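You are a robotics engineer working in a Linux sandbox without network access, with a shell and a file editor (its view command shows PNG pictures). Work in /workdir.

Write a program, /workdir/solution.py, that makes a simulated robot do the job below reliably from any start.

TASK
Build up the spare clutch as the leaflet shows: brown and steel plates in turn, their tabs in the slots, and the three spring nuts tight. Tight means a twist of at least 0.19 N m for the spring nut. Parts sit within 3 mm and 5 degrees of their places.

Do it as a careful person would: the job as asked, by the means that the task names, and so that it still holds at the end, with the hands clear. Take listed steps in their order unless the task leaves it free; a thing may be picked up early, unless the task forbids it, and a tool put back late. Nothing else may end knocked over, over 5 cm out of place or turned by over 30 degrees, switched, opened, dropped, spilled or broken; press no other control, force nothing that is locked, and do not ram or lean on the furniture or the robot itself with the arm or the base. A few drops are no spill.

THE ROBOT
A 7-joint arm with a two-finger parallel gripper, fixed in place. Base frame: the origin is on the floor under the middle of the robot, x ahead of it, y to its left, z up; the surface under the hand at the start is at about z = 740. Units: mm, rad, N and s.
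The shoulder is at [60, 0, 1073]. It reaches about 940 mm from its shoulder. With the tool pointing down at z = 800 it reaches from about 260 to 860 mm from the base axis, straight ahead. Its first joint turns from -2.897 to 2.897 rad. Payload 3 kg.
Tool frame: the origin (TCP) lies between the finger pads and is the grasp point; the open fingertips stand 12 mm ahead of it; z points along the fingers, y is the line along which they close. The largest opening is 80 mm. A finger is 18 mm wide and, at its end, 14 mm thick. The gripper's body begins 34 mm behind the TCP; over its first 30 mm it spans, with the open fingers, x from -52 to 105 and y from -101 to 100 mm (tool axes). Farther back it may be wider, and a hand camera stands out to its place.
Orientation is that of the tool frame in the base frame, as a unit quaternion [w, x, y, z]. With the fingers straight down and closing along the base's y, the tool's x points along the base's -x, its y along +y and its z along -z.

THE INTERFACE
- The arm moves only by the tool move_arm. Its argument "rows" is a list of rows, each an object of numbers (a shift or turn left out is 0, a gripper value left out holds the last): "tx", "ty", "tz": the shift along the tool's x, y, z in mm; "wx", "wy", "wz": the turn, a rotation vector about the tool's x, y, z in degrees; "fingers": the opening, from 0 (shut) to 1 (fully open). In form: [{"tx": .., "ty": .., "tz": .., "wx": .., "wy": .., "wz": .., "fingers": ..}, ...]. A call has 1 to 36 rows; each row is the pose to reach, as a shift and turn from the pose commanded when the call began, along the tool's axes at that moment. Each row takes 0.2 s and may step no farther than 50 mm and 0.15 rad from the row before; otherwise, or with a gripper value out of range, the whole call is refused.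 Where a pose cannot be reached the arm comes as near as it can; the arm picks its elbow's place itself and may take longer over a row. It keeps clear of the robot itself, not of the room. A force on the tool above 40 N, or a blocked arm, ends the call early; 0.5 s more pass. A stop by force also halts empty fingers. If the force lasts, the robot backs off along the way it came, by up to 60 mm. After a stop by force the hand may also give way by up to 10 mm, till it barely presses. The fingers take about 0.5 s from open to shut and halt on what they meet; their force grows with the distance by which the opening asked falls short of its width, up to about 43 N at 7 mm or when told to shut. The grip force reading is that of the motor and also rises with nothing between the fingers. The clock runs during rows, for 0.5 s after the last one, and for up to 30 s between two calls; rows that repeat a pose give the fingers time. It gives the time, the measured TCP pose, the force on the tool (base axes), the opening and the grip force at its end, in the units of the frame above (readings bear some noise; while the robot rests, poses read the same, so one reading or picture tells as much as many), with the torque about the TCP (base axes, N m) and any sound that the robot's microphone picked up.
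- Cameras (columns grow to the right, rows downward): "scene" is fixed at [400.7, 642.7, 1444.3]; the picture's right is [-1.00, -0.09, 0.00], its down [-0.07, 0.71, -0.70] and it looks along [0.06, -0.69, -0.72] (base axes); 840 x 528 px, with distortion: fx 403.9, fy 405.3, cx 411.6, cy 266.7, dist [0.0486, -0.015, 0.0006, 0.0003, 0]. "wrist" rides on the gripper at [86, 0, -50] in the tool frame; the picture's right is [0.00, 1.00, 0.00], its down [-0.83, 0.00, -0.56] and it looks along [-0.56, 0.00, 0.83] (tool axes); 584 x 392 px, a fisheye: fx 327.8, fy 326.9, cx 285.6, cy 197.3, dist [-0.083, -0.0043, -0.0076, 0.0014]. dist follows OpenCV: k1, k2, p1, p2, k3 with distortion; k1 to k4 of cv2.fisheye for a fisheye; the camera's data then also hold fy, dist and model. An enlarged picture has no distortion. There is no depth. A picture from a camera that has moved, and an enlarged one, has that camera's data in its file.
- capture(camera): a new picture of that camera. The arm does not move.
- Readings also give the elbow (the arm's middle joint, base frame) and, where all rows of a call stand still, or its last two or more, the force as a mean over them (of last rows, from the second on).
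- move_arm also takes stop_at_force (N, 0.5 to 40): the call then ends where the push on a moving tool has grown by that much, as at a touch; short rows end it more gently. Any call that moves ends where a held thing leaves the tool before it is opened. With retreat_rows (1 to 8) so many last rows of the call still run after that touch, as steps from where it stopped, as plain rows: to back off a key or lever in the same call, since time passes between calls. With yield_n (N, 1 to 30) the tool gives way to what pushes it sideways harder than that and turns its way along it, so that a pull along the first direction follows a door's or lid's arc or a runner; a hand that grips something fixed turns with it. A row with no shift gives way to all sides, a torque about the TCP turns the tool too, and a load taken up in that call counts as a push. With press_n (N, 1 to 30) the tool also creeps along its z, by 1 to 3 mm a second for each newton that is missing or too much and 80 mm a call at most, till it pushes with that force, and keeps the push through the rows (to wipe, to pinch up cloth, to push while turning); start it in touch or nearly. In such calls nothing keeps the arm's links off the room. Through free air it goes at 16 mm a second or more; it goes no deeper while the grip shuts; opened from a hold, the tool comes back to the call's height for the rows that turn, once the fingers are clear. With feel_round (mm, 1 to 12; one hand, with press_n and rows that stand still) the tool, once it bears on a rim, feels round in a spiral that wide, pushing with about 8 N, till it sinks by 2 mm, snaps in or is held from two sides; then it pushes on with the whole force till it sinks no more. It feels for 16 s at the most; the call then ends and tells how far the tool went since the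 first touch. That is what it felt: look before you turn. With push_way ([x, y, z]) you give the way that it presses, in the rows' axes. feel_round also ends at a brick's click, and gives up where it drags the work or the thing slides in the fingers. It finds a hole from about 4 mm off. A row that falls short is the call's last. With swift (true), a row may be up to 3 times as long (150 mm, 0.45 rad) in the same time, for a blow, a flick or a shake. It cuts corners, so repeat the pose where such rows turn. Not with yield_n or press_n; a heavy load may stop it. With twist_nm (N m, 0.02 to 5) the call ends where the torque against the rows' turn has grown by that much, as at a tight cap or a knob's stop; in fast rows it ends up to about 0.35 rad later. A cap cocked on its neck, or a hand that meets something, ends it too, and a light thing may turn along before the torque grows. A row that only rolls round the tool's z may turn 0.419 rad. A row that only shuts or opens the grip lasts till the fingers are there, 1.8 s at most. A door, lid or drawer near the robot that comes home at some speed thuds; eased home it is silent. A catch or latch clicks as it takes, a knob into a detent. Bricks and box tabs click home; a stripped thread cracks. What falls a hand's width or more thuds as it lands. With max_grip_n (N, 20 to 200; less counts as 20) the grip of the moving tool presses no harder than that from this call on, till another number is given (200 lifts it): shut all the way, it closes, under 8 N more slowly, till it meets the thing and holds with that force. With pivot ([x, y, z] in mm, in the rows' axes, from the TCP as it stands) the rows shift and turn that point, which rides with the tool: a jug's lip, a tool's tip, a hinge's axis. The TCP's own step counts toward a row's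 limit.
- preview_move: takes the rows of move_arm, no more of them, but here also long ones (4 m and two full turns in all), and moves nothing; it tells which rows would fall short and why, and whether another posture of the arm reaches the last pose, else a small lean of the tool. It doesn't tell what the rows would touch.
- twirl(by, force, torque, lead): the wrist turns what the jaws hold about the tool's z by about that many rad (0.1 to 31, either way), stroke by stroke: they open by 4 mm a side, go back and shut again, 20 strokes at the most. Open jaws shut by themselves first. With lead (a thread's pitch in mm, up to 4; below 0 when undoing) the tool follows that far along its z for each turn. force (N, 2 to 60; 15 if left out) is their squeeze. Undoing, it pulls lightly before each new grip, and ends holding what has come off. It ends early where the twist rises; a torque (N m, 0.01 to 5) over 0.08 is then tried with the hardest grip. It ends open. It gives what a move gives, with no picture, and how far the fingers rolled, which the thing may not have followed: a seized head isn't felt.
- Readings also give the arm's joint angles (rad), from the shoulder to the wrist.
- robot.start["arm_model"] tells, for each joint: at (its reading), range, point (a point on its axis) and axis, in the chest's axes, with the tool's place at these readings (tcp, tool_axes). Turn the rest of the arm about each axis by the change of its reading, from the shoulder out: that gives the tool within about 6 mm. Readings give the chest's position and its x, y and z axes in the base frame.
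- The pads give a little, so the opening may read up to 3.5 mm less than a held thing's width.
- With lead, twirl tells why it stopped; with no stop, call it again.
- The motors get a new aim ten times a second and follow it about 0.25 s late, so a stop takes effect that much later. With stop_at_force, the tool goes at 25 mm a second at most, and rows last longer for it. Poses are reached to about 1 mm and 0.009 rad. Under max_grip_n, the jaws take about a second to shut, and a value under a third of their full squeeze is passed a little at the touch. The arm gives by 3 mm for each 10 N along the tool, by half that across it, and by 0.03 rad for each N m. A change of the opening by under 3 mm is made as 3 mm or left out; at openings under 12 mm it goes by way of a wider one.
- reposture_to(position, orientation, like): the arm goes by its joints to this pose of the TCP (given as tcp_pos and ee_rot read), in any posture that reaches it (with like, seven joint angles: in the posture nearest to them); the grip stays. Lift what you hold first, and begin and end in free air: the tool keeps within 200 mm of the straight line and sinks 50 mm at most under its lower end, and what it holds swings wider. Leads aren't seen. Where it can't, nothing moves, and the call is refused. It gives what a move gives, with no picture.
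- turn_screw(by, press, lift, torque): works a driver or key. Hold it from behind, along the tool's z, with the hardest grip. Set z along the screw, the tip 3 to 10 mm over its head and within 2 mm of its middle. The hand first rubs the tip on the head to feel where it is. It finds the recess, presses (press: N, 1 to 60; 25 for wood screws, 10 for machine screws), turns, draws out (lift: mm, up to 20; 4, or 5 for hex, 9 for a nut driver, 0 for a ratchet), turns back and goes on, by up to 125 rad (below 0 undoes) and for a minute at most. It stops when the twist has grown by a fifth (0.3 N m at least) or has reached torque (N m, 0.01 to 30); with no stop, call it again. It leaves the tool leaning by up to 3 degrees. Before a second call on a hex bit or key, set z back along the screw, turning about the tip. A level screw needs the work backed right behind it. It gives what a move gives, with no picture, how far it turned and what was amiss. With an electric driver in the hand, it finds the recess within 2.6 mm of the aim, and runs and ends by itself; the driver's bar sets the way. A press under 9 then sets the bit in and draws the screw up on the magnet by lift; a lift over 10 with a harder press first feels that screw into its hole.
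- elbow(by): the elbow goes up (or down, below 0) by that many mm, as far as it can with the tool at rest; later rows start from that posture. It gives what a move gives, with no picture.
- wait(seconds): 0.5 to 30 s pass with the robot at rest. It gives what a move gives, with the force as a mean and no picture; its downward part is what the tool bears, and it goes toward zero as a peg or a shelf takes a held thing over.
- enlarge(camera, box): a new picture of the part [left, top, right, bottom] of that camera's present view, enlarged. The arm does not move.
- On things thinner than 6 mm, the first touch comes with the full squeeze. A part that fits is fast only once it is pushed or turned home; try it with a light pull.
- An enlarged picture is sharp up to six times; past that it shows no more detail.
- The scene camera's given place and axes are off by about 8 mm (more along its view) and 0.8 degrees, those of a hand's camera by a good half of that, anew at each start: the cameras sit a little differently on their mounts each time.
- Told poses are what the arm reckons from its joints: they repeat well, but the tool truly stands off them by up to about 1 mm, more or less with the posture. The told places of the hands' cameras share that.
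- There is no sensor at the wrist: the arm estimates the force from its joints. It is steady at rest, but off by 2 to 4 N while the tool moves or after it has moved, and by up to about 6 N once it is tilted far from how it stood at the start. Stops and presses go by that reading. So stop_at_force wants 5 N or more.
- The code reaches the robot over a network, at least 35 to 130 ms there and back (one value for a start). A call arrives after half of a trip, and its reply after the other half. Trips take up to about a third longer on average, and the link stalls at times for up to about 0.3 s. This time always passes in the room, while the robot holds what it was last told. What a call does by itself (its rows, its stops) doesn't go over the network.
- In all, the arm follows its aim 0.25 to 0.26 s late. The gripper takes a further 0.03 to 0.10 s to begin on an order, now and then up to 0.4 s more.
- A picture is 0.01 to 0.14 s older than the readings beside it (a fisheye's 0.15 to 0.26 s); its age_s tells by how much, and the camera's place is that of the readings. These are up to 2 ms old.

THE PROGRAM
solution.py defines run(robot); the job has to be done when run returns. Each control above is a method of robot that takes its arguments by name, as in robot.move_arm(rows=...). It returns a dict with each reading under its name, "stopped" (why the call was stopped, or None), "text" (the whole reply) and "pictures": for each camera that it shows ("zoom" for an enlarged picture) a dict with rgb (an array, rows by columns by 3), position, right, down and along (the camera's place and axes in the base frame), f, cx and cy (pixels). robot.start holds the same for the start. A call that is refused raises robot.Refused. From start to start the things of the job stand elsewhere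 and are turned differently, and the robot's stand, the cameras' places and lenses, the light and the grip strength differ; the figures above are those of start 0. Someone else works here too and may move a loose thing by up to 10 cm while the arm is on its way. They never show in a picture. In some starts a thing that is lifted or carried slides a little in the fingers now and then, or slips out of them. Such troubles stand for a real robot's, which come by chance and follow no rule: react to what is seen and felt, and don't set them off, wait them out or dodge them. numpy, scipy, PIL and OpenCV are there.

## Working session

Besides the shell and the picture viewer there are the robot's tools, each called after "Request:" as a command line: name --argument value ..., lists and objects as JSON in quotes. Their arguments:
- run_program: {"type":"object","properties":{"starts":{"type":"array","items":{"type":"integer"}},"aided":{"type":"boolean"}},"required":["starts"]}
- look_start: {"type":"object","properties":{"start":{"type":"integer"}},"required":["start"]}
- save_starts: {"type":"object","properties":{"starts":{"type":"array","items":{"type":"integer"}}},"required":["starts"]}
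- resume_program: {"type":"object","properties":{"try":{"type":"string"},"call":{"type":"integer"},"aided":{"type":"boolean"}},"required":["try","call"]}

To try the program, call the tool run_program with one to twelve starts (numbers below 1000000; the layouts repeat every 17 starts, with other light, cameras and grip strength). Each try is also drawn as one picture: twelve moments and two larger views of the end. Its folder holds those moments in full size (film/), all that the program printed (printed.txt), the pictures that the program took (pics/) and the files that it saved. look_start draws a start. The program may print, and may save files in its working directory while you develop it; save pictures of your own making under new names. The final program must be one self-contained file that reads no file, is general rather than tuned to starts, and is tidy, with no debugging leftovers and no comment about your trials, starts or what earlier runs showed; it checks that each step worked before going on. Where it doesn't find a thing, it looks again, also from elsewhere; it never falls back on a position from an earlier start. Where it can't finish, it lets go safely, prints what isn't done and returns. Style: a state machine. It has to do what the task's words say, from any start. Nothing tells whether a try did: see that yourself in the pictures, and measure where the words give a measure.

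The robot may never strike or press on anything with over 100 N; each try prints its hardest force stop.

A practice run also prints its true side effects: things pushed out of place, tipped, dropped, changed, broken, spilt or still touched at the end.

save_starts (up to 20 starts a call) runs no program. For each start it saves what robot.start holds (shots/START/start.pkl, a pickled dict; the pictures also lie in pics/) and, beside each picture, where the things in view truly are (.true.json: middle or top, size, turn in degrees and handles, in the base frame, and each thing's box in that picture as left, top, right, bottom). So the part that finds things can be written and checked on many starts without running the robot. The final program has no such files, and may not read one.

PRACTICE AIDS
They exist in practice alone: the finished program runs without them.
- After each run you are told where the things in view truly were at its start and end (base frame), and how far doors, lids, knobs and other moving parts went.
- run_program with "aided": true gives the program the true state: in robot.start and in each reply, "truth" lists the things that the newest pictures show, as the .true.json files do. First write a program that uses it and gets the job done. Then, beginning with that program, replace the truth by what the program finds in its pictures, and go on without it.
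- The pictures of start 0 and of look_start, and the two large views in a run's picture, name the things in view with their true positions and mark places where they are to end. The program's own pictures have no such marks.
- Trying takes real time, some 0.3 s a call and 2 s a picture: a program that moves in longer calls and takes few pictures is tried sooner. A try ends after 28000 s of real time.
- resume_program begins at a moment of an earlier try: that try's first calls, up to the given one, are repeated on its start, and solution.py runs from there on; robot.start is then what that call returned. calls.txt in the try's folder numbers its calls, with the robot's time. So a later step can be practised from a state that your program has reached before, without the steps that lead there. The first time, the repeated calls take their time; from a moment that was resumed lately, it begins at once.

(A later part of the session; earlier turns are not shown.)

```bash
cd /workdir && cat src/70_plan.py src/20_arm.py
```

```text
# ----------------------------------------------------------------------------------------------
# Choosing how to take a part and how to put it down
# ----------------------------------------------------------------------------------------------

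RING_MIDDLE = (RING_INNER + RING_OUTER) / 2
STACK = 12.2
SPRING_FOOT = STACK + COVER_THICKNESS
THREAD_START, NUT_SEAT = 40.0, SPRING_FOOT + 2 * SPRING_HALF

# The leaflet's steps: each part and its seat in the basket's frame.
STEPS = ([Thing(PUSHER, pose((BOSS_TOP + HEAD_HALF) * UP))]
         + [Thing(shape, pose(height * UP)) for shape, height in
            ((BROWN, -0.3), (STEEL, 2.5), (BROWN, 4.3), (STEEL, 7.3), (BROWN, 9.2), (COVER, STACK))]
         + [Thing(SPRING, pose(stud + (SPRING_FOOT + SPRING_HALF) * UP)) for stud in STUDS]
         + [Thing(NUT, pose(stud + THREAD_START * UP)) for stud in STUDS])

RINGS = (BROWN, STEEL)
GRIP_SYMMETRY = {BROWN: 60, STEEL: 60, COVER: 120, PUSHER: 15, SPRING: 15, NUT: 60}
SEAT_SYMMETRY = {**GRIP_SYMMETRY, NUT: 15}
RESTING_TILTS = {BROWN: (0,), STEEL: (0,), COVER: (0,), PUSHER: (46, 90, 180), SPRING: (0, 90), NUT: (0, 105, 180)}
ROOM_COST = {-1: math.inf, 0: 6.0, 1: 3.0, 2: 1.2, 4: 0.3, 8: 0.0, 16: 0.0}
RELEASE = 8.0           # by how much the fingers open to let go
NUDGE = 32              # how far a part that cannot be gripped is pushed


class Grip:
    """A way to take a part: the tool's pose in the part's frame, the part's width between the pads, the
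    opening with which to come, and how awkward all that is."""

    def __init__(self, tool, width, opening, cost):
        self.tool, self.width, self.opening, self.cost = tool, width, opening, cost
        self.slant = angle_between(tool[:3, 2], -UP)


def pinches_flange(tool):
    """Whether pads at this pose in the nut's frame would close on its flange rather than its flats."""
    chord = np.outer(np.linspace(-7, 7, 15), np.cross(tool[:3, 1], UP))
    x, _, z = apply(inverse(tool), np.vstack([chord, chord + FLANGE_TOP * UP])).T
    return bool(((abs(x) < 10.2) & (z < FINGERTIP + 1.2)).any())


def grip_places(shape):
    """Where a part can be taken: a frame on it with y along the closing line, the part's width there,
    the angles at which the hand may stand about that line, and how awkward the place is."""
    if shape in RINGS:
        return [(pose(polar(RING_MIDDLE, 30 + aside), turn(z=30 + aside + side)), RING_OUTER - RING_INNER,
                 range(-20, 21, 10), abs(aside) / 10) for aside in (0, -10, 10) for side in (90, -90)]
    if shape is COVER:
        return [(pose(12.5 * UP, turn(z=spin)), 2 * KNOB_RADIUS, range(-40, 41, 10), 0.0) for spin in range(0, 120, 15)]
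    all_round, (bottom, top) = range(-180, 180, 10), {PUSHER: (STEM_END, HEAD_HALF), NUT: (0, NUT_TOP),
                                                      SPRING: (-SPRING_HALF, SPRING_HALF)}[shape]
    places = [(pose((top + bottom) / 2 * UP, turn(x=side)), top - bottom, range(0, GRIP_SYMMETRY[shape], 15), 3.0)
              for side in (90, -90)]
    if shape is NUT:
        places += [(pose(height * UP, turn(z=spin)), HEX_FLATS, range(-40, 41, 10) if spin else all_round, abs(spin) / 8 + cost)
                   for spin in (0, -12, 12, -24, 24) for height, cost in ((7.0, 0.0), (9.5, 2.0))]
        return places + [(pose(FLANGE_TOP / 2 * UP, turn(z=spin)), 2 * FLANGE_RADIUS, all_round, 3.0)
                         for spin in range(0, 60, 15)]
    radius, shift = (HEAD_RADIUS, 2.5) if shape is PUSHER else (SPRING_RADIUS, 4.5)
    across = [slant for slant in all_round if 45 < abs(slant) < 135]
    return places + [(pose(height * UP, turn(z=spin)), 2 * radius, across if spin else all_round, cost + spin ** 2 / 60)
                     for height, cost in ((0, 0.0), (shift, 1.5), (-shift, 1.5)) for spin in (0, -6, 6, -13, 13)]


@functools.cache
def grips_of(shape):
    """The grips on a part, for one of the turns about its axis that are alike."""
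    offsets, depths = (0, -3, 3, -5.5, 5.5), {3.5: 0.0, 2.0: 0.8, 0.7: 5.0}
    if shape in RINGS:
        offsets, depths = (0,), {3.0: 0.0, 1.5: 2.0, -0.7: 6.0, -1.3: 10.0}
    grips = []
    for frame, width, slants, cost in grip_places(shape):
        for slant, offset, depth in itertools.product(slants, offsets, depths):
            tool = frame @ pose(rotation=hand_rotation(0, slant)) @ pose((-offset, 0, depth - FINGERTIP))
            if width != HEX_FLATS or not pinches_flange(tool):
                grips += [Grip(tool, width, width + spare, cost + extra + abs(offset) / 6 + depths[depth])
                          for spare, extra in ((14.0, 0.0), (8.0, 1.5))]
    return grips


def spins(frame, step):
    return [frame @ pose(rotation=turn(z=spin)) for spin in range(0, 360, step)]


def posture_cost(bench, tool):
    """Least for a hand that points down, with the wrist in the middle of its range."""
    pitch, roll = math.degrees(math.atan2(tool[2, 0], -tool[2, 2])), math.degrees(math.asin(np.clip(tool[2, 1], -1, 1)))
    if not (-36 < pitch < 52 and abs(roll) < 26):
        return math.inf
    swing = wrap(heading(tool[:3, 1]) - 90 - bench.bearing(tool[:3, 3]) - YAW_MIDDLE / 2)
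    return abs(pitch) / 25 + abs(roll) / 10 + abs(swing) / 150


def cheapest(options, further, feasible=lambda option: True):
    """Of pairs of a cost and an option, the feasible one that costs least with its further cost."""
    best = (math.inf, None)
    for cost, option in sorted(options, key=lambda pair: pair[0]):
        if cost >= best[0]:
            break
        cost += further(option)
        if cost < best[0] and feasible(option):
            best = (cost, option)
    return best


def plan_seating(bench, step, hold, width, near=None):
    """How to bring a part, held like this, to its seat, rather with the hand turned as in `near`: the
    cost, and the tool's pose at the seat with the height over it at which the part is let go."""
    terrain, points = bench.terrain(), hand_points(width + RELEASE, width)
    options = []
    for seat in spins(bench.basket.frame @ step.frame, SEAT_SYMMETRY[step.shape]):
        tool = seat @ inverse(hold)
        cost = posture_cost(bench, tool) + (0.0 if near is None else min(3.0, angle_between(tool[:3, 1], near[:3, 1]) / 5))
        if cost < math.inf:
            drop = max(0.0, terrain.lift(apply(tool, points)) + 1.0)
            if drop < (28.0 if step.shape in RINGS else 2.5):
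                options.append((cost + drop / 4, (tool, drop)))

    def further(option):
        cost = ROOM_COST[terrain.room(apply(raised(*option), points))]
        if step.shape is PUSHER:
            tool = raised(option[0], 8)
            cost += 4 * (1 - terrain.in_sight(apply(tool, bench.eye.mount[:3, 3]), Thing(PUSHER, tool @ hold).skin(90)))
        return cost

    return cheapest(options, further, lambda option: bench.reaches(raised(*option), raised(option[0], 60)))


def plan_laying(hold, shape, below=math.inf):
    """How to lay a part, held like this, on level ground so that it comes to rest as nearly upright as
    can be: the cost, and the hand's pitch with the tool's height over the ground."""
    part = apply(hold, shape.edges[:, :3])
    options = []
    for pitch in (0, -10, 10, -20, 20, -31, 30, 40, 47):
        upward = np.array([math.sin(math.radians(pitch)), 0.0, -math.cos(math.radians(pitch))])
        tilt = angle_between(hold[:3, 2], upward)
        tilt = min(tilt, 180 - tilt) if shape is SPRING else tilt
        height = max(-(part @ upward).min(), 1.5 - (HAND_CORNERS @ upward).min())
        drop = height + (part @ upward).min()
        options += [(rest / 3 + abs(tilt - rest) / 5 + abs(pitch) / 40 + drop, (pitch, height))
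                    for rest in RESTING_TILTS[shape] if rest < below and abs(tilt - rest) < 27 and drop < 5]
    return min(options, key=lambda pair: pair[0], default=(math.inf, None))


def plan_pick(bench, part, grips, sequel, *without):
    """The best of these grips on a part as it lies and the tool's pose for it, or None. The grips come
    as pairs with a further cost; `sequel` gives the cost of what is to follow with a grip."""
    beside, around = bench.terrain(part, *without), bench.terrain(*without)
    sequel = functools.cache(sequel)
    options = []
    for frame, (cost, grip) in itertools.product(spins(part.frame, GRIP_SYMMETRY[part.shape]), grips):
        tool = frame @ grip.tool
        if tool[2, 2] < -0.55:
            options.append((cost + grip.cost + posture_cost(bench, tool), (grip, tool)))

    def further(option):
        grip, tool = option
        room = around.room(apply(tool, hand_points(grip.opening)))
        room = room if room < 0 else min(room, beside.room(apply(tool, hand_points(grip.width))))
        return math.inf if room < 0 else ROOM_COST[room] + sequel(grip)

    return cheapest(options, further, lambda option: bench.reaches(option[1], raised(option[1], 45)))[1]


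def plan_to_fit(bench, part, step, *without):
    grips = [(grip.slant / 20, grip) for grip in grips_of(part.shape) if grip.slant < 45]
    return plan_pick(bench, part, grips, lambda grip: plan_seating(bench, step, inverse(grip.tool), grip.width)[0], *without)


def plan_to_lay(bench, part, below=math.inf, *without):
    """A grip with which the part can be laid down again so that it rests at a tilt below this."""
    costs = ((plan_laying(inverse(grip.tool), part.shape, below)[0], grip) for grip in grips_of(part.shape))
    return plan_pick(bench, part, [pair for pair in costs if pair[0] < math.inf], lambda grip: 0.0, *without)


def parking_spots(bench, shape, margin):
    """Level ground with this margin round the shape, and for a plate also the free pairs of rails."""
    terrain = bench.terrain()
    spots = terrain.level_spots(shape.radius + margin)
    spots = list(spots[bench.table.inset(spots) > shape.radius + 40])
    for board, seats in ((bench.plate_board, PLATE_SEATS), (bench.spring_board, SPRING_SEATS)):
        rails = [apply(board.frame, (x, y, RAIL_HEIGHT)) for x, y in seats if not is_small(shape)]
        spots += [spot for spot in rails if terrain.lift(spot + shape.skin[::7] * (1, 1, 0), 8) < 1.5]
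    return spots


def plan_parking(bench):
    """The tool's pose at which to lay the held part on a free and handy spot."""
    arm, held, terrain = bench.arm, bench.held, bench.terrain()
    _, laying = plan_laying(held.frame, held.shape)
    pitch, height = laying or (0, max(FINGERTIP + 1.5, held.skin()[:, 2].max()))
    hand = hand_points(arm.gap + RELEASE)
    for margin in (60, 35, 10):
        options = []
        for spot, swing in itertools.product(parking_spots(bench, held.shape, margin), range(-90, 151, 30)):
            reach = flat_distance(spot, arm.kinematics.shoulder)
            if 280 < reach < 740:
                rotation = hand_rotation(bench.bearing(spot) + swing, pitch)
                tool = pose(spot + height * UP - (rotation @ held.position) * (1, 1, 0), rotation)
                options.append((flat_distance(spot, arm.position) / 200 + abs(reach - 520) / 100 + abs(swing) / 150, tool))
        _, tool = cheapest(options, lambda tool: 0.0 if terrain.room(apply(tool, hand), 0.3) >= 4 else math.inf,
                           lambda tool: bench.reaches(tool, raised(tool, 45)))
        if tool is not None:
            return tool
    raise Setback("there is no free spot for the %s" % held.shape.name)


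def plan_nudge(bench, part):
    """How to push a part, with the fingers shut, to where there is more room for them: the tool's first
    and last pose, or None."""
    terrain, hand, body = bench.terrain(part), hand_points(0.0), part.skin(3)
    tips = hand[hand[:, 2] > 0]
    options = []
    for way, swing, pitch in itertools.product(range(0, 360, 30), range(-90, 181, 30), (0, -18, 18, -33, 36)):
        push, rotation = polar(1.0, way), hand_rotation(bench.bearing(part.position) + swing, pitch)
        behind = ((body - part.position) @ push).min() - (tips @ rotation.T @ push).max() - 3
        tool = pose(part.position + behind * push, rotation)
        goal = part.position + NUDGE * push
        crowding = terrain.height(goal + np.array([polar(25, a) for a in range(0, 360, 45)]), 8) > body[:, 2].min() + 2
        inward = flat_distance(goal, bench.arm.kinematics.shoulder) - flat_distance(part.position, bench.arm.kinematics.shoulder)
        if bench.table.inset(goal) > 80 and all(terrain.lift(body + k * push) < terrain.lift(body) + 1.5 for k in range(4, NUDGE, 4)):
            options.append((crowding.sum() + inward / 15 + abs(pitch) / 25 + abs(swing) / 150, [tool, push]))

    def further(option):
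        tool, push = option
        lift = max(terrain.lift(apply(shifted(tool, k * push), hand), 1) for k in range(0, NUDGE + 4, 6))
        option[0] = tool = raised(tool, lift + 1.0)
        overlap = body[:, 2].max() - apply(tool, tips)[:, 2].min()
        return 6.0 / overlap if overlap > 2.5 and bench.terrain().room(apply(tool, hand)) >= 1 else math.inf

    _, best = cheapest(options, further, lambda option: bench.reaches(option[0], raised(option[0], 45)))
    return best and (best[0], shifted(best[0], (NUDGE + 3) * best[1]))


def lies_on(upper, lower):
    """Whether one thing lies over another, so that the other cannot be lifted straight up."""
    if flat_distance(upper.position, lower.position) > upper.shape.radius + lower.shape.radius:
        return False
    above, below = upper.skin(3), lower.skin(3)
    distances, nearest = spatial.cKDTree(above[:, :2]).query(below[:, :2], distance_upper_bound=0.8)
    shared = np.isfinite(distances)
    return shared.sum() > 12 and np.mean(above[nearest[shared], 2] - below[shared, 2]) > 0


# ----------------------------------------------------------------------------------------------
# The arm
# ----------------------------------------------------------------------------------------------

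FULL_GAP = 80.0
FINGERTIP = 12.0
MAX_ROWS = 36
YAW_MIDDLE = 45.0       # the middle of the last joint's range, as a yaw from the arm's own heading


class Kinematics:
    """Tells whether the arm reaches a pose with some room left in every joint."""

    MARGIN = np.array([0.15, 0.1, 0.3, 0.1, 0.3, 0.25, 0.1])
    STRETCHED_ELBOW = 0.62

    def __init__(self, start):
        model = start["arm_model"]
        chest = pose(start["chest position"])
        self.zero = np.array(model["at"])
        self.points = apply(chest, model["point"])
        self.axes = unit(model["axis"])
        self.tool = chest @ pose(model["tcp"], Rotation.from_matrix(np.array(model["tool_axes"]).T).as_matrix())
        self.shoulder = self.points[1]
        self.low, self.high = np.array(model["range"]).T + [self.MARGIN, -self.MARGIN]
        self.low[3] = self.STRETCHED_ELBOW

    def forward(self, joints):
        frame = np.eye(4)
        axes, points = np.zeros((7, 3)), np.zeros((7, 3))
        for i in range(7):
            axes[i], points[i] = frame[:3, :3] @ self.axes[i], apply(frame, self.points[i])
            rotation = cv2.Rodrigues(self.axes[i] * (joints[i] - self.zero[i]))[0]
            frame = frame @ pose(self.points[i] - rotation @ self.points[i], rotation)
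        return frame @ self.tool, axes, points

    def bearing(self, position):
        return heading(position - self.shoulder)

    def split(self, frame):
        """A tool pose's yaw, counted the way the last joint can turn, and its lean from that yaw."""
        lean = turn_onto(-UP, frame[:3, 2])
        middle = self.bearing(frame[:3, 3]) + YAW_MIDDLE
        return middle + wrap(heading(-(lean.T @ frame[:3, 0])) - middle), turn_vector(lean)

    def solve(self, frame):
        """The joint angles of an elbow-up posture at this pose, or None."""
        bearing = self.bearing(frame[:3, 3])
        yaw, lean = self.split(frame)
        joints = np.array([math.radians(bearing), 0.3, 0.0, 2.1, 0.0, 0.75, math.radians(bearing - yaw)])
        stiffness = np.array([1.0, 1.0, 0.3, 1.0, 1.0, 1.0, 1.0])
        for share in [0.0, 0.25, 0.5, 0.75] + [1.0] * 16:
            now, axes, points = self.forward(joints)
            rotation = turn(*(share * lean)) @ hand_rotation(yaw)
            error = np.r_[(frame[:3, 3] - now[:3, 3]) / 300, cv2.Rodrigues(rotation @ now[:3, :3].T)[0].ravel()]
            if share == 1.0 and np.abs(error).max() < 1e-3:
                return joints
            jacobian = np.vstack([np.cross(axes, now[:3, 3] - points).T / 300, axes.T]) * stiffness
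            step = stiffness * (jacobian.T @ np.linalg.solve(jacobian @ jacobian.T + 1e-4 * np.eye(6), error))
            joints = np.clip(joints + step * min(1.0, 0.5 / np.abs(step).max()), self.low, self.high)
        return None

    def reaches(self, *frames):
        return all(self.solve(frame) is not None for frame in frames)


class Arm:
    """Moves the tool to poses in the base frame and keeps the latest readings."""

    def __init__(self, robot):
        self.robot = robot
        self.kinematics = Kinematics(robot.start)
        self.read(robot.start)

    def read(self, reply):
        w, x, y, z = reply["ee_rot"]
        self.reply = reply
        self.pose = pose(reply["tcp_pos"], Rotation.from_quat([x, y, z, w]).as_matrix())
        self.position = self.pose[:3, 3]
        self.gap = reply["finger_gap"]
        self.force = np.array(reply.get("mean force", reply["force"]))
        return reply

    def send(self, frames, gap=None, **options):
        """Runs through the poses. Tells whether it came to the last one without a stop."""
        origin = self.pose
        for first in range(0, len(frames), MAX_ROWS):
            chunk = frames[first:first + MAX_ROWS]
            rows = []
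            for frame in chunk:
                relative = inverse(origin) @ frame
                values = np.round(np.r_[relative[:3, 3], turn_vector(relative)], 3).tolist()
                rows.append(dict(zip(("tx", "ty", "tz", "wx", "wy", "wz"), values)))
                if gap is not None:
                    rows[-1]["fingers"] = float(np.clip(gap / FULL_GAP, 0.0, 1.0))
            reply = self.read(self.robot.move_arm(rows=rows, **options))
            if reply["stopped"] or "out of reach" in reply["text"]:
                return False
            origin = chunk[-1]
        return True

    def path(self, start, goal, stride=40.0, swing=7.5):
        """Poses along a straight line that sets out and arrives gently."""
        (yaw_0, lean_0), (yaw_1, lean_1) = self.kinematics.split(start), self.kinematics.split(goal)
        shift = goal[:3, 3] - start[:3, 3]
        rows = max(np.linalg.norm(shift) / stride, (abs(yaw_1 - yaw_0) + np.linalg.norm(lean_1 - lean_0)) / swing)
        count = math.ceil(rows + 1.0)
        speeds = np.minimum(1.0, np.minimum(np.arange(count) + 0.5, count - np.arange(count) - 0.5))
        return [pose(start[:3, 3] + s * shift,
                     turn(*(lean_0 + s * (lean_1 - lean_0))) @ hand_rotation(yaw_0 + s * (yaw_1 - yaw_0)))
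                for s in np.cumsum(speeds) / speeds.sum()]

    def run(self, frames, gap=None):
        """Runs through the poses and comes to rest; a stop on the way is a setback."""
        if not self.send(frames + frames[-1:] * 3, gap):
            raise Setback("the arm stopped on its way: %s" % (self.reply["stopped"] or "out of reach"))

    def go(self, goal, gap=None, stride=40.0):
        self.run(self.path(self.pose, goal, stride), gap)

    def feel(self, goal, force=6.0, stride=2.0):
        """Creeps towards the goal. Tells whether it met something on the way."""
        return not self.send(self.path(self.pose, goal, stride, 2.0) + [goal], stop_at_force=force)

    def fingers(self, gap, **options):
        self.read(self.robot.move_arm(rows=[{"fingers": float(np.clip(gap / FULL_GAP, 0.0, 1.0))}] * 3, **options))

    def roll(self, angle, step, **options):
        """Turns the tool about its own axis, clockwise seen from behind. Tells whether it got there."""
        angles = np.linspace(0.0, angle, math.ceil(abs(angle) / step) + 1)[1:].tolist() + [angle]
        return not self.read(self.robot.move_arm(rows=[{"wz": value} for value in angles], **options))["stopped"]

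    def wait(self, seconds=0.5):
        self.read(self.robot.wait(seconds=seconds))
```

```bash
cd /workdir && cat src/60_bench.py src/65_setup.py src/55_terrain.py
```

```text
# ----------------------------------------------------------------------------------------------
# The bench: what is known of it, and moving and looking about on it
# ----------------------------------------------------------------------------------------------

CRUISE = 55.0           # the least height over the table of anything that moves from place to place


class Bench:
    def __init__(self, robot):
        self.robot = robot
        self.arm = Arm(robot)
        self.eye = Eye(robot, self.arm)
        self.reaches, self.bearing = self.arm.kinematics.reaches, self.arm.kinematics.bearing
        self.table = self.basket = self.leaflet = self.plate_board = self.spring_board = None
        self.loose = []         # the parts that lie about, and the nut driver
        self.fitted = []        # the parts in the basket, in the leaflet's order
        self.held = None        # the part in the hand, with its pose in the tool's frame
        self.held_width = 0.0

    def things(self):
        return [self.basket, self.leaflet, self.plate_board, self.spring_board] + self.loose + self.fitted

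    def terrain(self, *without):
        return terrain_of(self.table, *(thing for thing in self.things() if thing not in without))

    def put_basket(self, frame):
        """Notes the basket's new pose; what is fitted goes with it."""
        move = frame @ inverse(self.basket.frame)
        self.basket, *self.fitted = [Thing(thing.shape, move @ thing.frame) for thing in [self.basket] + self.fitted]

    def carried_points(self, gap=None):
        points = hand_points(self.arm.gap, gap)
        return points if self.held is None else np.vstack([points, self.held.skin(5)])

    def travel(self, goal, gap=None):
        """Rises clear, goes across low over whatever stands in the way, and comes down at the goal.
        Where the leaflet or a wall is in the way, it keeps to the table's front."""
        terrain, points, table = self.terrain(), self.carried_points(gap), self.table
        start, detour = self.arm.pose, []
        for frame in (start, goal):
            x, y, z = apply(inverse(table.frame), frame[:3, 3])
            inner = (min(x, -110.0), np.clip(y, 260 - table.half[1], table.half[1] - 260), z)
            detour.append(pose(apply(table.frame, inner), frame[:3, :3]))
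        for route in ([goal], detour + [goal]):
            frames = [start]
            for stop in route:
                frames += self.arm.path(frames[-1], stop, 30.0)
            clouds = (apply(frame, points) for frame in frames)
            lifts = [max(terrain.lift(cloud, 16) + 10, table.height + CRUISE - cloud[:, 2].min()) for cloud in clouds]
            if max(lifts) < 220:
                break
        else:
            raise Setback("there is no free way")
        heights = np.array([frame[2, 3] for frame in frames])
        apart = np.abs(np.subtract.outer(range(len(frames)), range(len(frames))))
        clear = (heights + lifts - 25.0 * np.maximum(apart - 1, 0)).max(axis=1)
        frames = [raised(frame, max(0.0, lift)) for frame, lift in zip(frames, clear - heights)]
        self.arm.run(self.arm.path(start, frames[0], 25.0) + frames[1:] + self.arm.path(frames[-1], goal, 25.0), gap)

    def viewpoint(self, point, distance, slant, yaw=None, avoid=(), target=None):
        """A tool pose from which the camera sees the point from about that far, looking `slant` degrees
        off the vertical, near this yaw and well apart from the camera places to avoid."""
        terrain = self.terrain(target)
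        hand = self.carried_points()
        spots = point + np.array([polar(5.0, angle) for angle in (0, 90, 180, 270)])
        yaw = self.bearing(point) if yaw is None else yaw
        options = []
        for swing, extra, stretch in itertools.product(range(-150, 181, 30), (0, 12, 24), (1.0, 1.25, 1.5)):
            rise = np.clip(34.0 - slant - extra, -6.0, 12.0)
            frame = self.eye.aimed_at(point, distance * stretch, yaw + swing, 34.0 - slant - extra - rise, rise)
            eye = apply(frame, self.eye.mount[:3, 3])
            sameness = sum(max(0.0, 36.0 - angle_between(eye - point, other - point)) for other in avoid)
            options.append((abs(swing) / 60 + extra / 8 + 8 * (stretch - 1) + sameness / 4, frame, eye))
        best = (np.inf, None)
        for cost, frame, eye in sorted(options, key=lambda option: option[0]):
            if cost < best[0] and terrain.room(apply(frame, hand), 12.0) >= 8:
                cost += 12 * (1 - terrain.in_sight(eye, spots))
                if cost < best[0] and self.reaches(frame):
                    best = (cost, frame)
        if best[1] is None:
            raise Setback("there is no place to look from")
        return best[1]

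    def look(self, point, radius, distance=150.0, slant=25.0, **options):
        """Goes where the camera sees the point well, and takes an enlarged picture."""
        self.travel(self.viewpoint(point, distance, slant, **options))
        return self.eye.zoom(point, radius)


def first_sight(bench):
    """Roughly where the basket stands: from the first pictures, else from new ones with the hand turned."""
    robot, arm, eye = bench.robot, bench.arm, bench.eye
    scene, wrist = (robot.start["pictures"][camera] for camera in ("scene", "wrist"))
    views = [View(scene, camera_pose(scene)), eye.view_of(wrist)]
    for swing in (0, 60, -60, 120, None):
        for view in views:
            view.balance()
        score, centre = max((spot_basket(view) for view in views), key=lambda pair: pair[0])
        if score > 0.12:
            return centre
        if swing is not None:
            arm.go(pose(arm.position, hand_rotation(bench.bearing(arm.position) + swing)))
            scene = robot.capture(camera="scene")["pictures"]["scene"]
            views = [View(scene, camera_pose(scene)), eye.whole()]
    raise Setback("the basket is not to be seen")


def sight_fingers(bench):
    """The tool's pose as the camera sees it, and the quality of that fit."""
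    arm = bench.arm
    view = bench.eye.zoom(apply(arm.pose, (0, 0, 2)), 72.0)
    from_above = pose(rotation=turn_onto(arm.position - view.eye, -UP))
    view.camera, view.tool = from_above @ view.camera, None
    frames = [raised(from_above @ arm.pose, height) for height in sorted(range(-26, 27), key=abs)]
    frame, quality = locate(fingers_shape(arm.gap), [view], frames, 20, 0.4, (3, 3, 3, 0.5, 0.5, 0.5), 6)
    return inverse(view.camera) @ frame, quality


def calibrate_eye(bench, centre):
    """Finds the basket and the camera's true place on the hand, from several sides of the basket."""
    arm, eye = bench.arm, bench.eye
    bearing = bench.bearing(centre)
    arm.go(raised(arm.pose, max(0.0, 1000 - arm.position[2])), gap=FULL_GAP)
    for swing in (0, 40, -40):
        arm.go(eye.aimed_at(centre + 10 * UP, 300, bearing + swing, 5, 8))
        fingers, quality = sight_fingers(bench)
        if quality > 0.7:
            break
    else:
        raise Setback("the fingers are not to be made out")
    eye.mount = pose(-eye.mount[:3, :3] @ fingers[:3, 3], eye.mount[:3, :3])
    view = eye.whole()
    view.balance()
    eye.cast = view.cast
    score, centre = spot_basket(view)
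    if score < 0.08:
        raise Setback("the basket is not where it seemed to be")
    aim, sightings = centre + 10 * UP, []
    frames = [pose(centre, turn(z=yaw)) for yaw in range(0, 360, 3)]
    for swing, pitch in ((0, 5), (-80, 15), (0, -15), (80, 15), (40, 0), (-40, 0), (-60, 10), (60, 10)):
        goal = eye.aimed_at(aim, 210, bearing + swing, pitch, 8)
        if not bench.reaches(goal):
            continue
        arm.go(goal)
        view = eye.zoom(aim, 95)
        frame, quality = locate(BASKET, [view], frames, 30, 1.0, (5, 5, 5, 1, 1, 3), 4)
        if quality > 0.55:
            frames = [pose(frame[:3, 3], turn(z=heading(frame[:, 0])))]
            sightings.append((arm.pose, inverse(view.camera) @ frame))
        if len(sightings) == 4:
            mount, frame, misfits = calibrate(sightings, fingers, eye.mount)
            print('calib', mount[:3, 3], turn_vector(inverse(eye.mount) @ mount), frame[:3, 3], heading(frame[:, 0]), misfits)  # DEV
            if misfits.max() < 1.0:
                eye.mount, bench.basket = mount, Thing(BASKET, frame)
                return
            del sightings[misfits.argmax()]
    raise Setback("the basket is not to be made out")


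def map_bench(bench):
    """Finds the table, the boards and the leaflet from high above."""
    arm, eye, basket = bench.arm, bench.eye, bench.basket.position
    floor = basket - BASKET_FLOOR * UP
    bearing, reach = bench.bearing(basket), flat_distance(basket, arm.kinematics.shoulder)
    views = []
    for swing in (0, 27, -27):
        place = polar(0.8 * reach, bearing + swing, floor[2] + 320) + arm.kinematics.shoulder * (1, 1, 0)
        arm.go(pose(place, hand_rotation(bearing + 0.5 * swing, 0 if swing == 0 else 12)))
        views.append(eye.whole())
    bench.table = find_table(views, floor)
    (plates, plates_quality), (springs, springs_quality) = find_boards(views, bench.table)
    leaflet, leaflet_quality = find_leaflet(views[0], bench.table)
    print('map', bench.table.half, plates[:3, 3], plates_quality, springs[:3, 3], springs_quality, leaflet[:3, 3], leaflet_quality)  # DEV
    if min(plates_quality, springs_quality, leaflet_quality) < 0.5:
        raise Setback("the boards or the leaflet are not to be made out")
    bench.plate_board, bench.spring_board = Thing(PLATE_BOARD, plates), Thing(SPRING_BOARD, springs)
    bench.leaflet = Thing(LEAFLET, leaflet)


def lattice(bench, centre, offsets):
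    """Points round a centre, row by row to and fro."""
    return [centre + bench.table.frame[:3, :3] @ (x, y, 0)
            for index, x in enumerate(offsets) for y in offsets[::1 if index % 2 else -1]]


def look_over(bench, points):
    """Pictures from above of the table round these points, or as near them as the hand can come."""
    views = []
    for point in points:
        for inward in (0, 50, 100):
            aim = point + inward * unit((bench.arm.kinematics.shoulder - point) * (1, 1, 0))
            aim[2] = min(bench.terrain().height(aim), bench.table.height + 60)
            try:
                frame = bench.viewpoint(aim, 270, 5)
            except Setback:
                continue
            bench.travel(frame, FULL_GAP)
            views.append(bench.eye.zoom(aim, 125 + inward / 2))
            break
    return views


def missing(bench):
    """How many things of each shape are not known to be anywhere."""
    known = bench.loose + bench.fitted + [bench.held] * (bench.held is not None)
    return collections.Counter([DRIVER] + [step.shape for step in STEPS]) - collections.Counter(t.shape for t in known)


def take_stock(bench, views, phantoms=()):
    """Adds to the loose things those missing ones that the pictures show, but for known phantoms."""
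    masked = [bench.basket, bench.leaflet, *bench.loose, *phantoms]
    bench.loose += find_loose(views, bench.table, bench.things(), missing(bench), masked)
    print('   stock', [(t.shape.name, t.position.round().tolist(), round(tilt_of(t.frame))) for t in bench.loose])  # DEV


def find_basket_again(bench):
    """Finds the basket from high above after it has been moved."""
    arm, eye, old = bench.arm, bench.eye, bench.basket.frame
    arm.go(raised(arm.pose, max(0.0, old[2, 3] + 150 - arm.position[2])))
    bench.travel(bench.viewpoint(old[:3, 3], 340, 10))
    score, centre = spot_basket(eye.whole())
    if score < 0.08:
        raise BasketLost("the basket is not to be seen")
    bench.put_basket(pose(np.r_[centre[:2], old[2, 3]], old[:3, :3]))
    views = []
    for _ in range(2):
        views.append(bench.look(bench.basket.position + 15 * UP, 100, 240, 20, avoid=[view.eye for view in views]))
    frames = [bench.basket.frame @ pose(rotation=turn(z=yaw)) for yaw in range(-60, 61, 3)]
    frame, quality = locate(BASKET, views, frames, 30, 1.0, (5, 5, 1, 0.1, 0.1, 3), 4, within(bench.fitted))
    if quality < 0.45:
        raise BasketLost("the basket is not to be made out")
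    bench.put_basket(pose(frame[:3, 3], turn(z=heading(frame[:, 0]))))


# ----------------------------------------------------------------------------------------------
# Keeping the hand clear
# ----------------------------------------------------------------------------------------------

def box_points(low, high, spacing):
    """Points on the faces of a box."""
    axes = [np.linspace(a, b, math.ceil((b - a) / spacing) + 1) for a, b in zip(low, high)]
    points = np.stack(np.meshgrid(*axes), axis=-1).reshape(-1, 3)
    return points[((points == low) | (points == high)).any(axis=1)]


def finger_points():
    """One finger, with y counted from its pad."""
    points = np.vstack([box_points((-9, 0, -6), (9, 14.2, FINGERTIP), 2.0), box_points((-9, 0, -34), (9, 14.2, -6), 3.5)])
    flare = np.clip(-6.0 - points[:, 2], 0.0, 19.0) / 19.0
    return points * np.c_[1 + flare / 6, 1 + flare * 0.85, np.ones(len(points))]


def body_points():
    """The hand's body, its fittings, the camera and the wrist, all with some mm to spare."""
    camera = box_points((-18, -20, -33), (18, 20, 3), 5.0) @ turn(y=-34).T + (85, 0, -56)
    wrist = [arc(radius, z, count)[:, :3] for radius, count, levels in ((50, 40, range(-100, -165, -8)),
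                                                                        (100, 60, range(-150, -300, -12)))
             for z in levels]
    return np.vstack([box_points((-23, -104, -45), (23, 104, -31), 4.0), box_points((-32, -104, -105), (32, 104, -45), 7.0),
                      box_points((-56, -20, -83), (-28, 20, -40), 4.0), box_points((28, -16, -96), (85, 16, -66), 6.0),
                      camera] + wrist)


FINGER_POINTS, BODY_POINTS = finger_points(), body_points()


@functools.lru_cache(maxsize=32)
def hand_points(gap, narrow=None):
    """The hand with its fingers at this opening, or at all openings from `narrow` to it."""
    gaps = [gap] if narrow is None else [gap, narrow]
    return np.vstack([(FINGER_POINTS + (0, value / 2, 0)) * (1, side, 1) for value in gaps for side in (1, -1)]
                     + [BODY_POINTS])


HAND_CORNERS = hand_points(0.0)[spatial.ConvexHull(hand_points(0.0)).vertices]


class Terrain:
    """The height of everything over the table, in cells of a millimetre, with walls at its back and
    sides. Whatever is above it can rise straight up."""

    MARGINS = (0, 1, 2, 4, 8, 16)
    WALL_HEIGHT = 3000.0

    def __init__(self, table, things):
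        self.frame = table.frame @ pose((-table.half[0] - 60, -table.half[1], 0))
        heights = np.full((int(2 * table.half[0]) + 60, int(2 * table.half[1])), table.height, np.float32)
        self.layers = [heights]
        for thing in things:
            points = thing.skin()
            np.maximum.at(heights, self.cells(points), points[:, 2].astype(np.float32))
        for step in np.diff(self.MARGINS):
            self.layers.append(cv2.dilate(self.layers[-1], disc(step)))
        for layer in self.layers:
            layer[-8:] = layer[:, :8] = layer[:, -8:] = self.WALL_HEIGHT

    def cells(self, points):
        local = np.rint((points - self.frame[:3, 3]) @ self.frame[:3, :2]).astype(int)
        return tuple(np.moveaxis(np.clip(local, 0, np.array(self.layers[0].shape) - 1), -1, 0))

    def height(self, points, margin=0):
        """The highest thing within the margin of each point."""
        return self.layers[self.MARGINS.index(margin)][self.cells(np.asarray(points))]

    def buries(self, points):
        return points[..., 2] < self.height(points) - 0.8

    def lift(self, points, margin=0):
        """How far the points have to rise to be above everything within the margin."""
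        return float((self.height(points, margin) - points[:, 2]).max())

    def room(self, points, above=0.6):
        """How far these points could all move sideways without touching anything; -1 if they do touch."""
        cells, room = self.cells(points), -1
        for margin, layer in zip(self.MARGINS, self.layers):
            if (points[:, 2] < layer[cells] + above).any():
                break
            room = margin
        return room

    def in_sight(self, eye, points):
        """The share of the points that nothing hides from the eye."""
        rays = points[:, None] + unit(eye - points)[:, None] * np.arange(2.0, 130.0, 2.0)[:, None]
        return 1.0 - self.buries(rays).any(axis=1).mean()

    def level_spots(self, radius, step=15):
        """Points round which the ground is level for this radius."""
        kernel = disc(math.ceil(radius / step))
        heights = self.layers[self.MARGINS.index(8)][::step, ::step]
        rows, columns = np.nonzero(cv2.dilate(heights, kernel) - cv2.erode(heights, kernel) < 1.5)
        points = apply(self.frame, np.c_[step * rows, step * columns, np.zeros(len(rows))])
        return np.c_[points[:, :2], self.height(points)]


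@functools.lru_cache(maxsize=4)
def terrain_of(table, *things):
    return Terrain(table, things)
```

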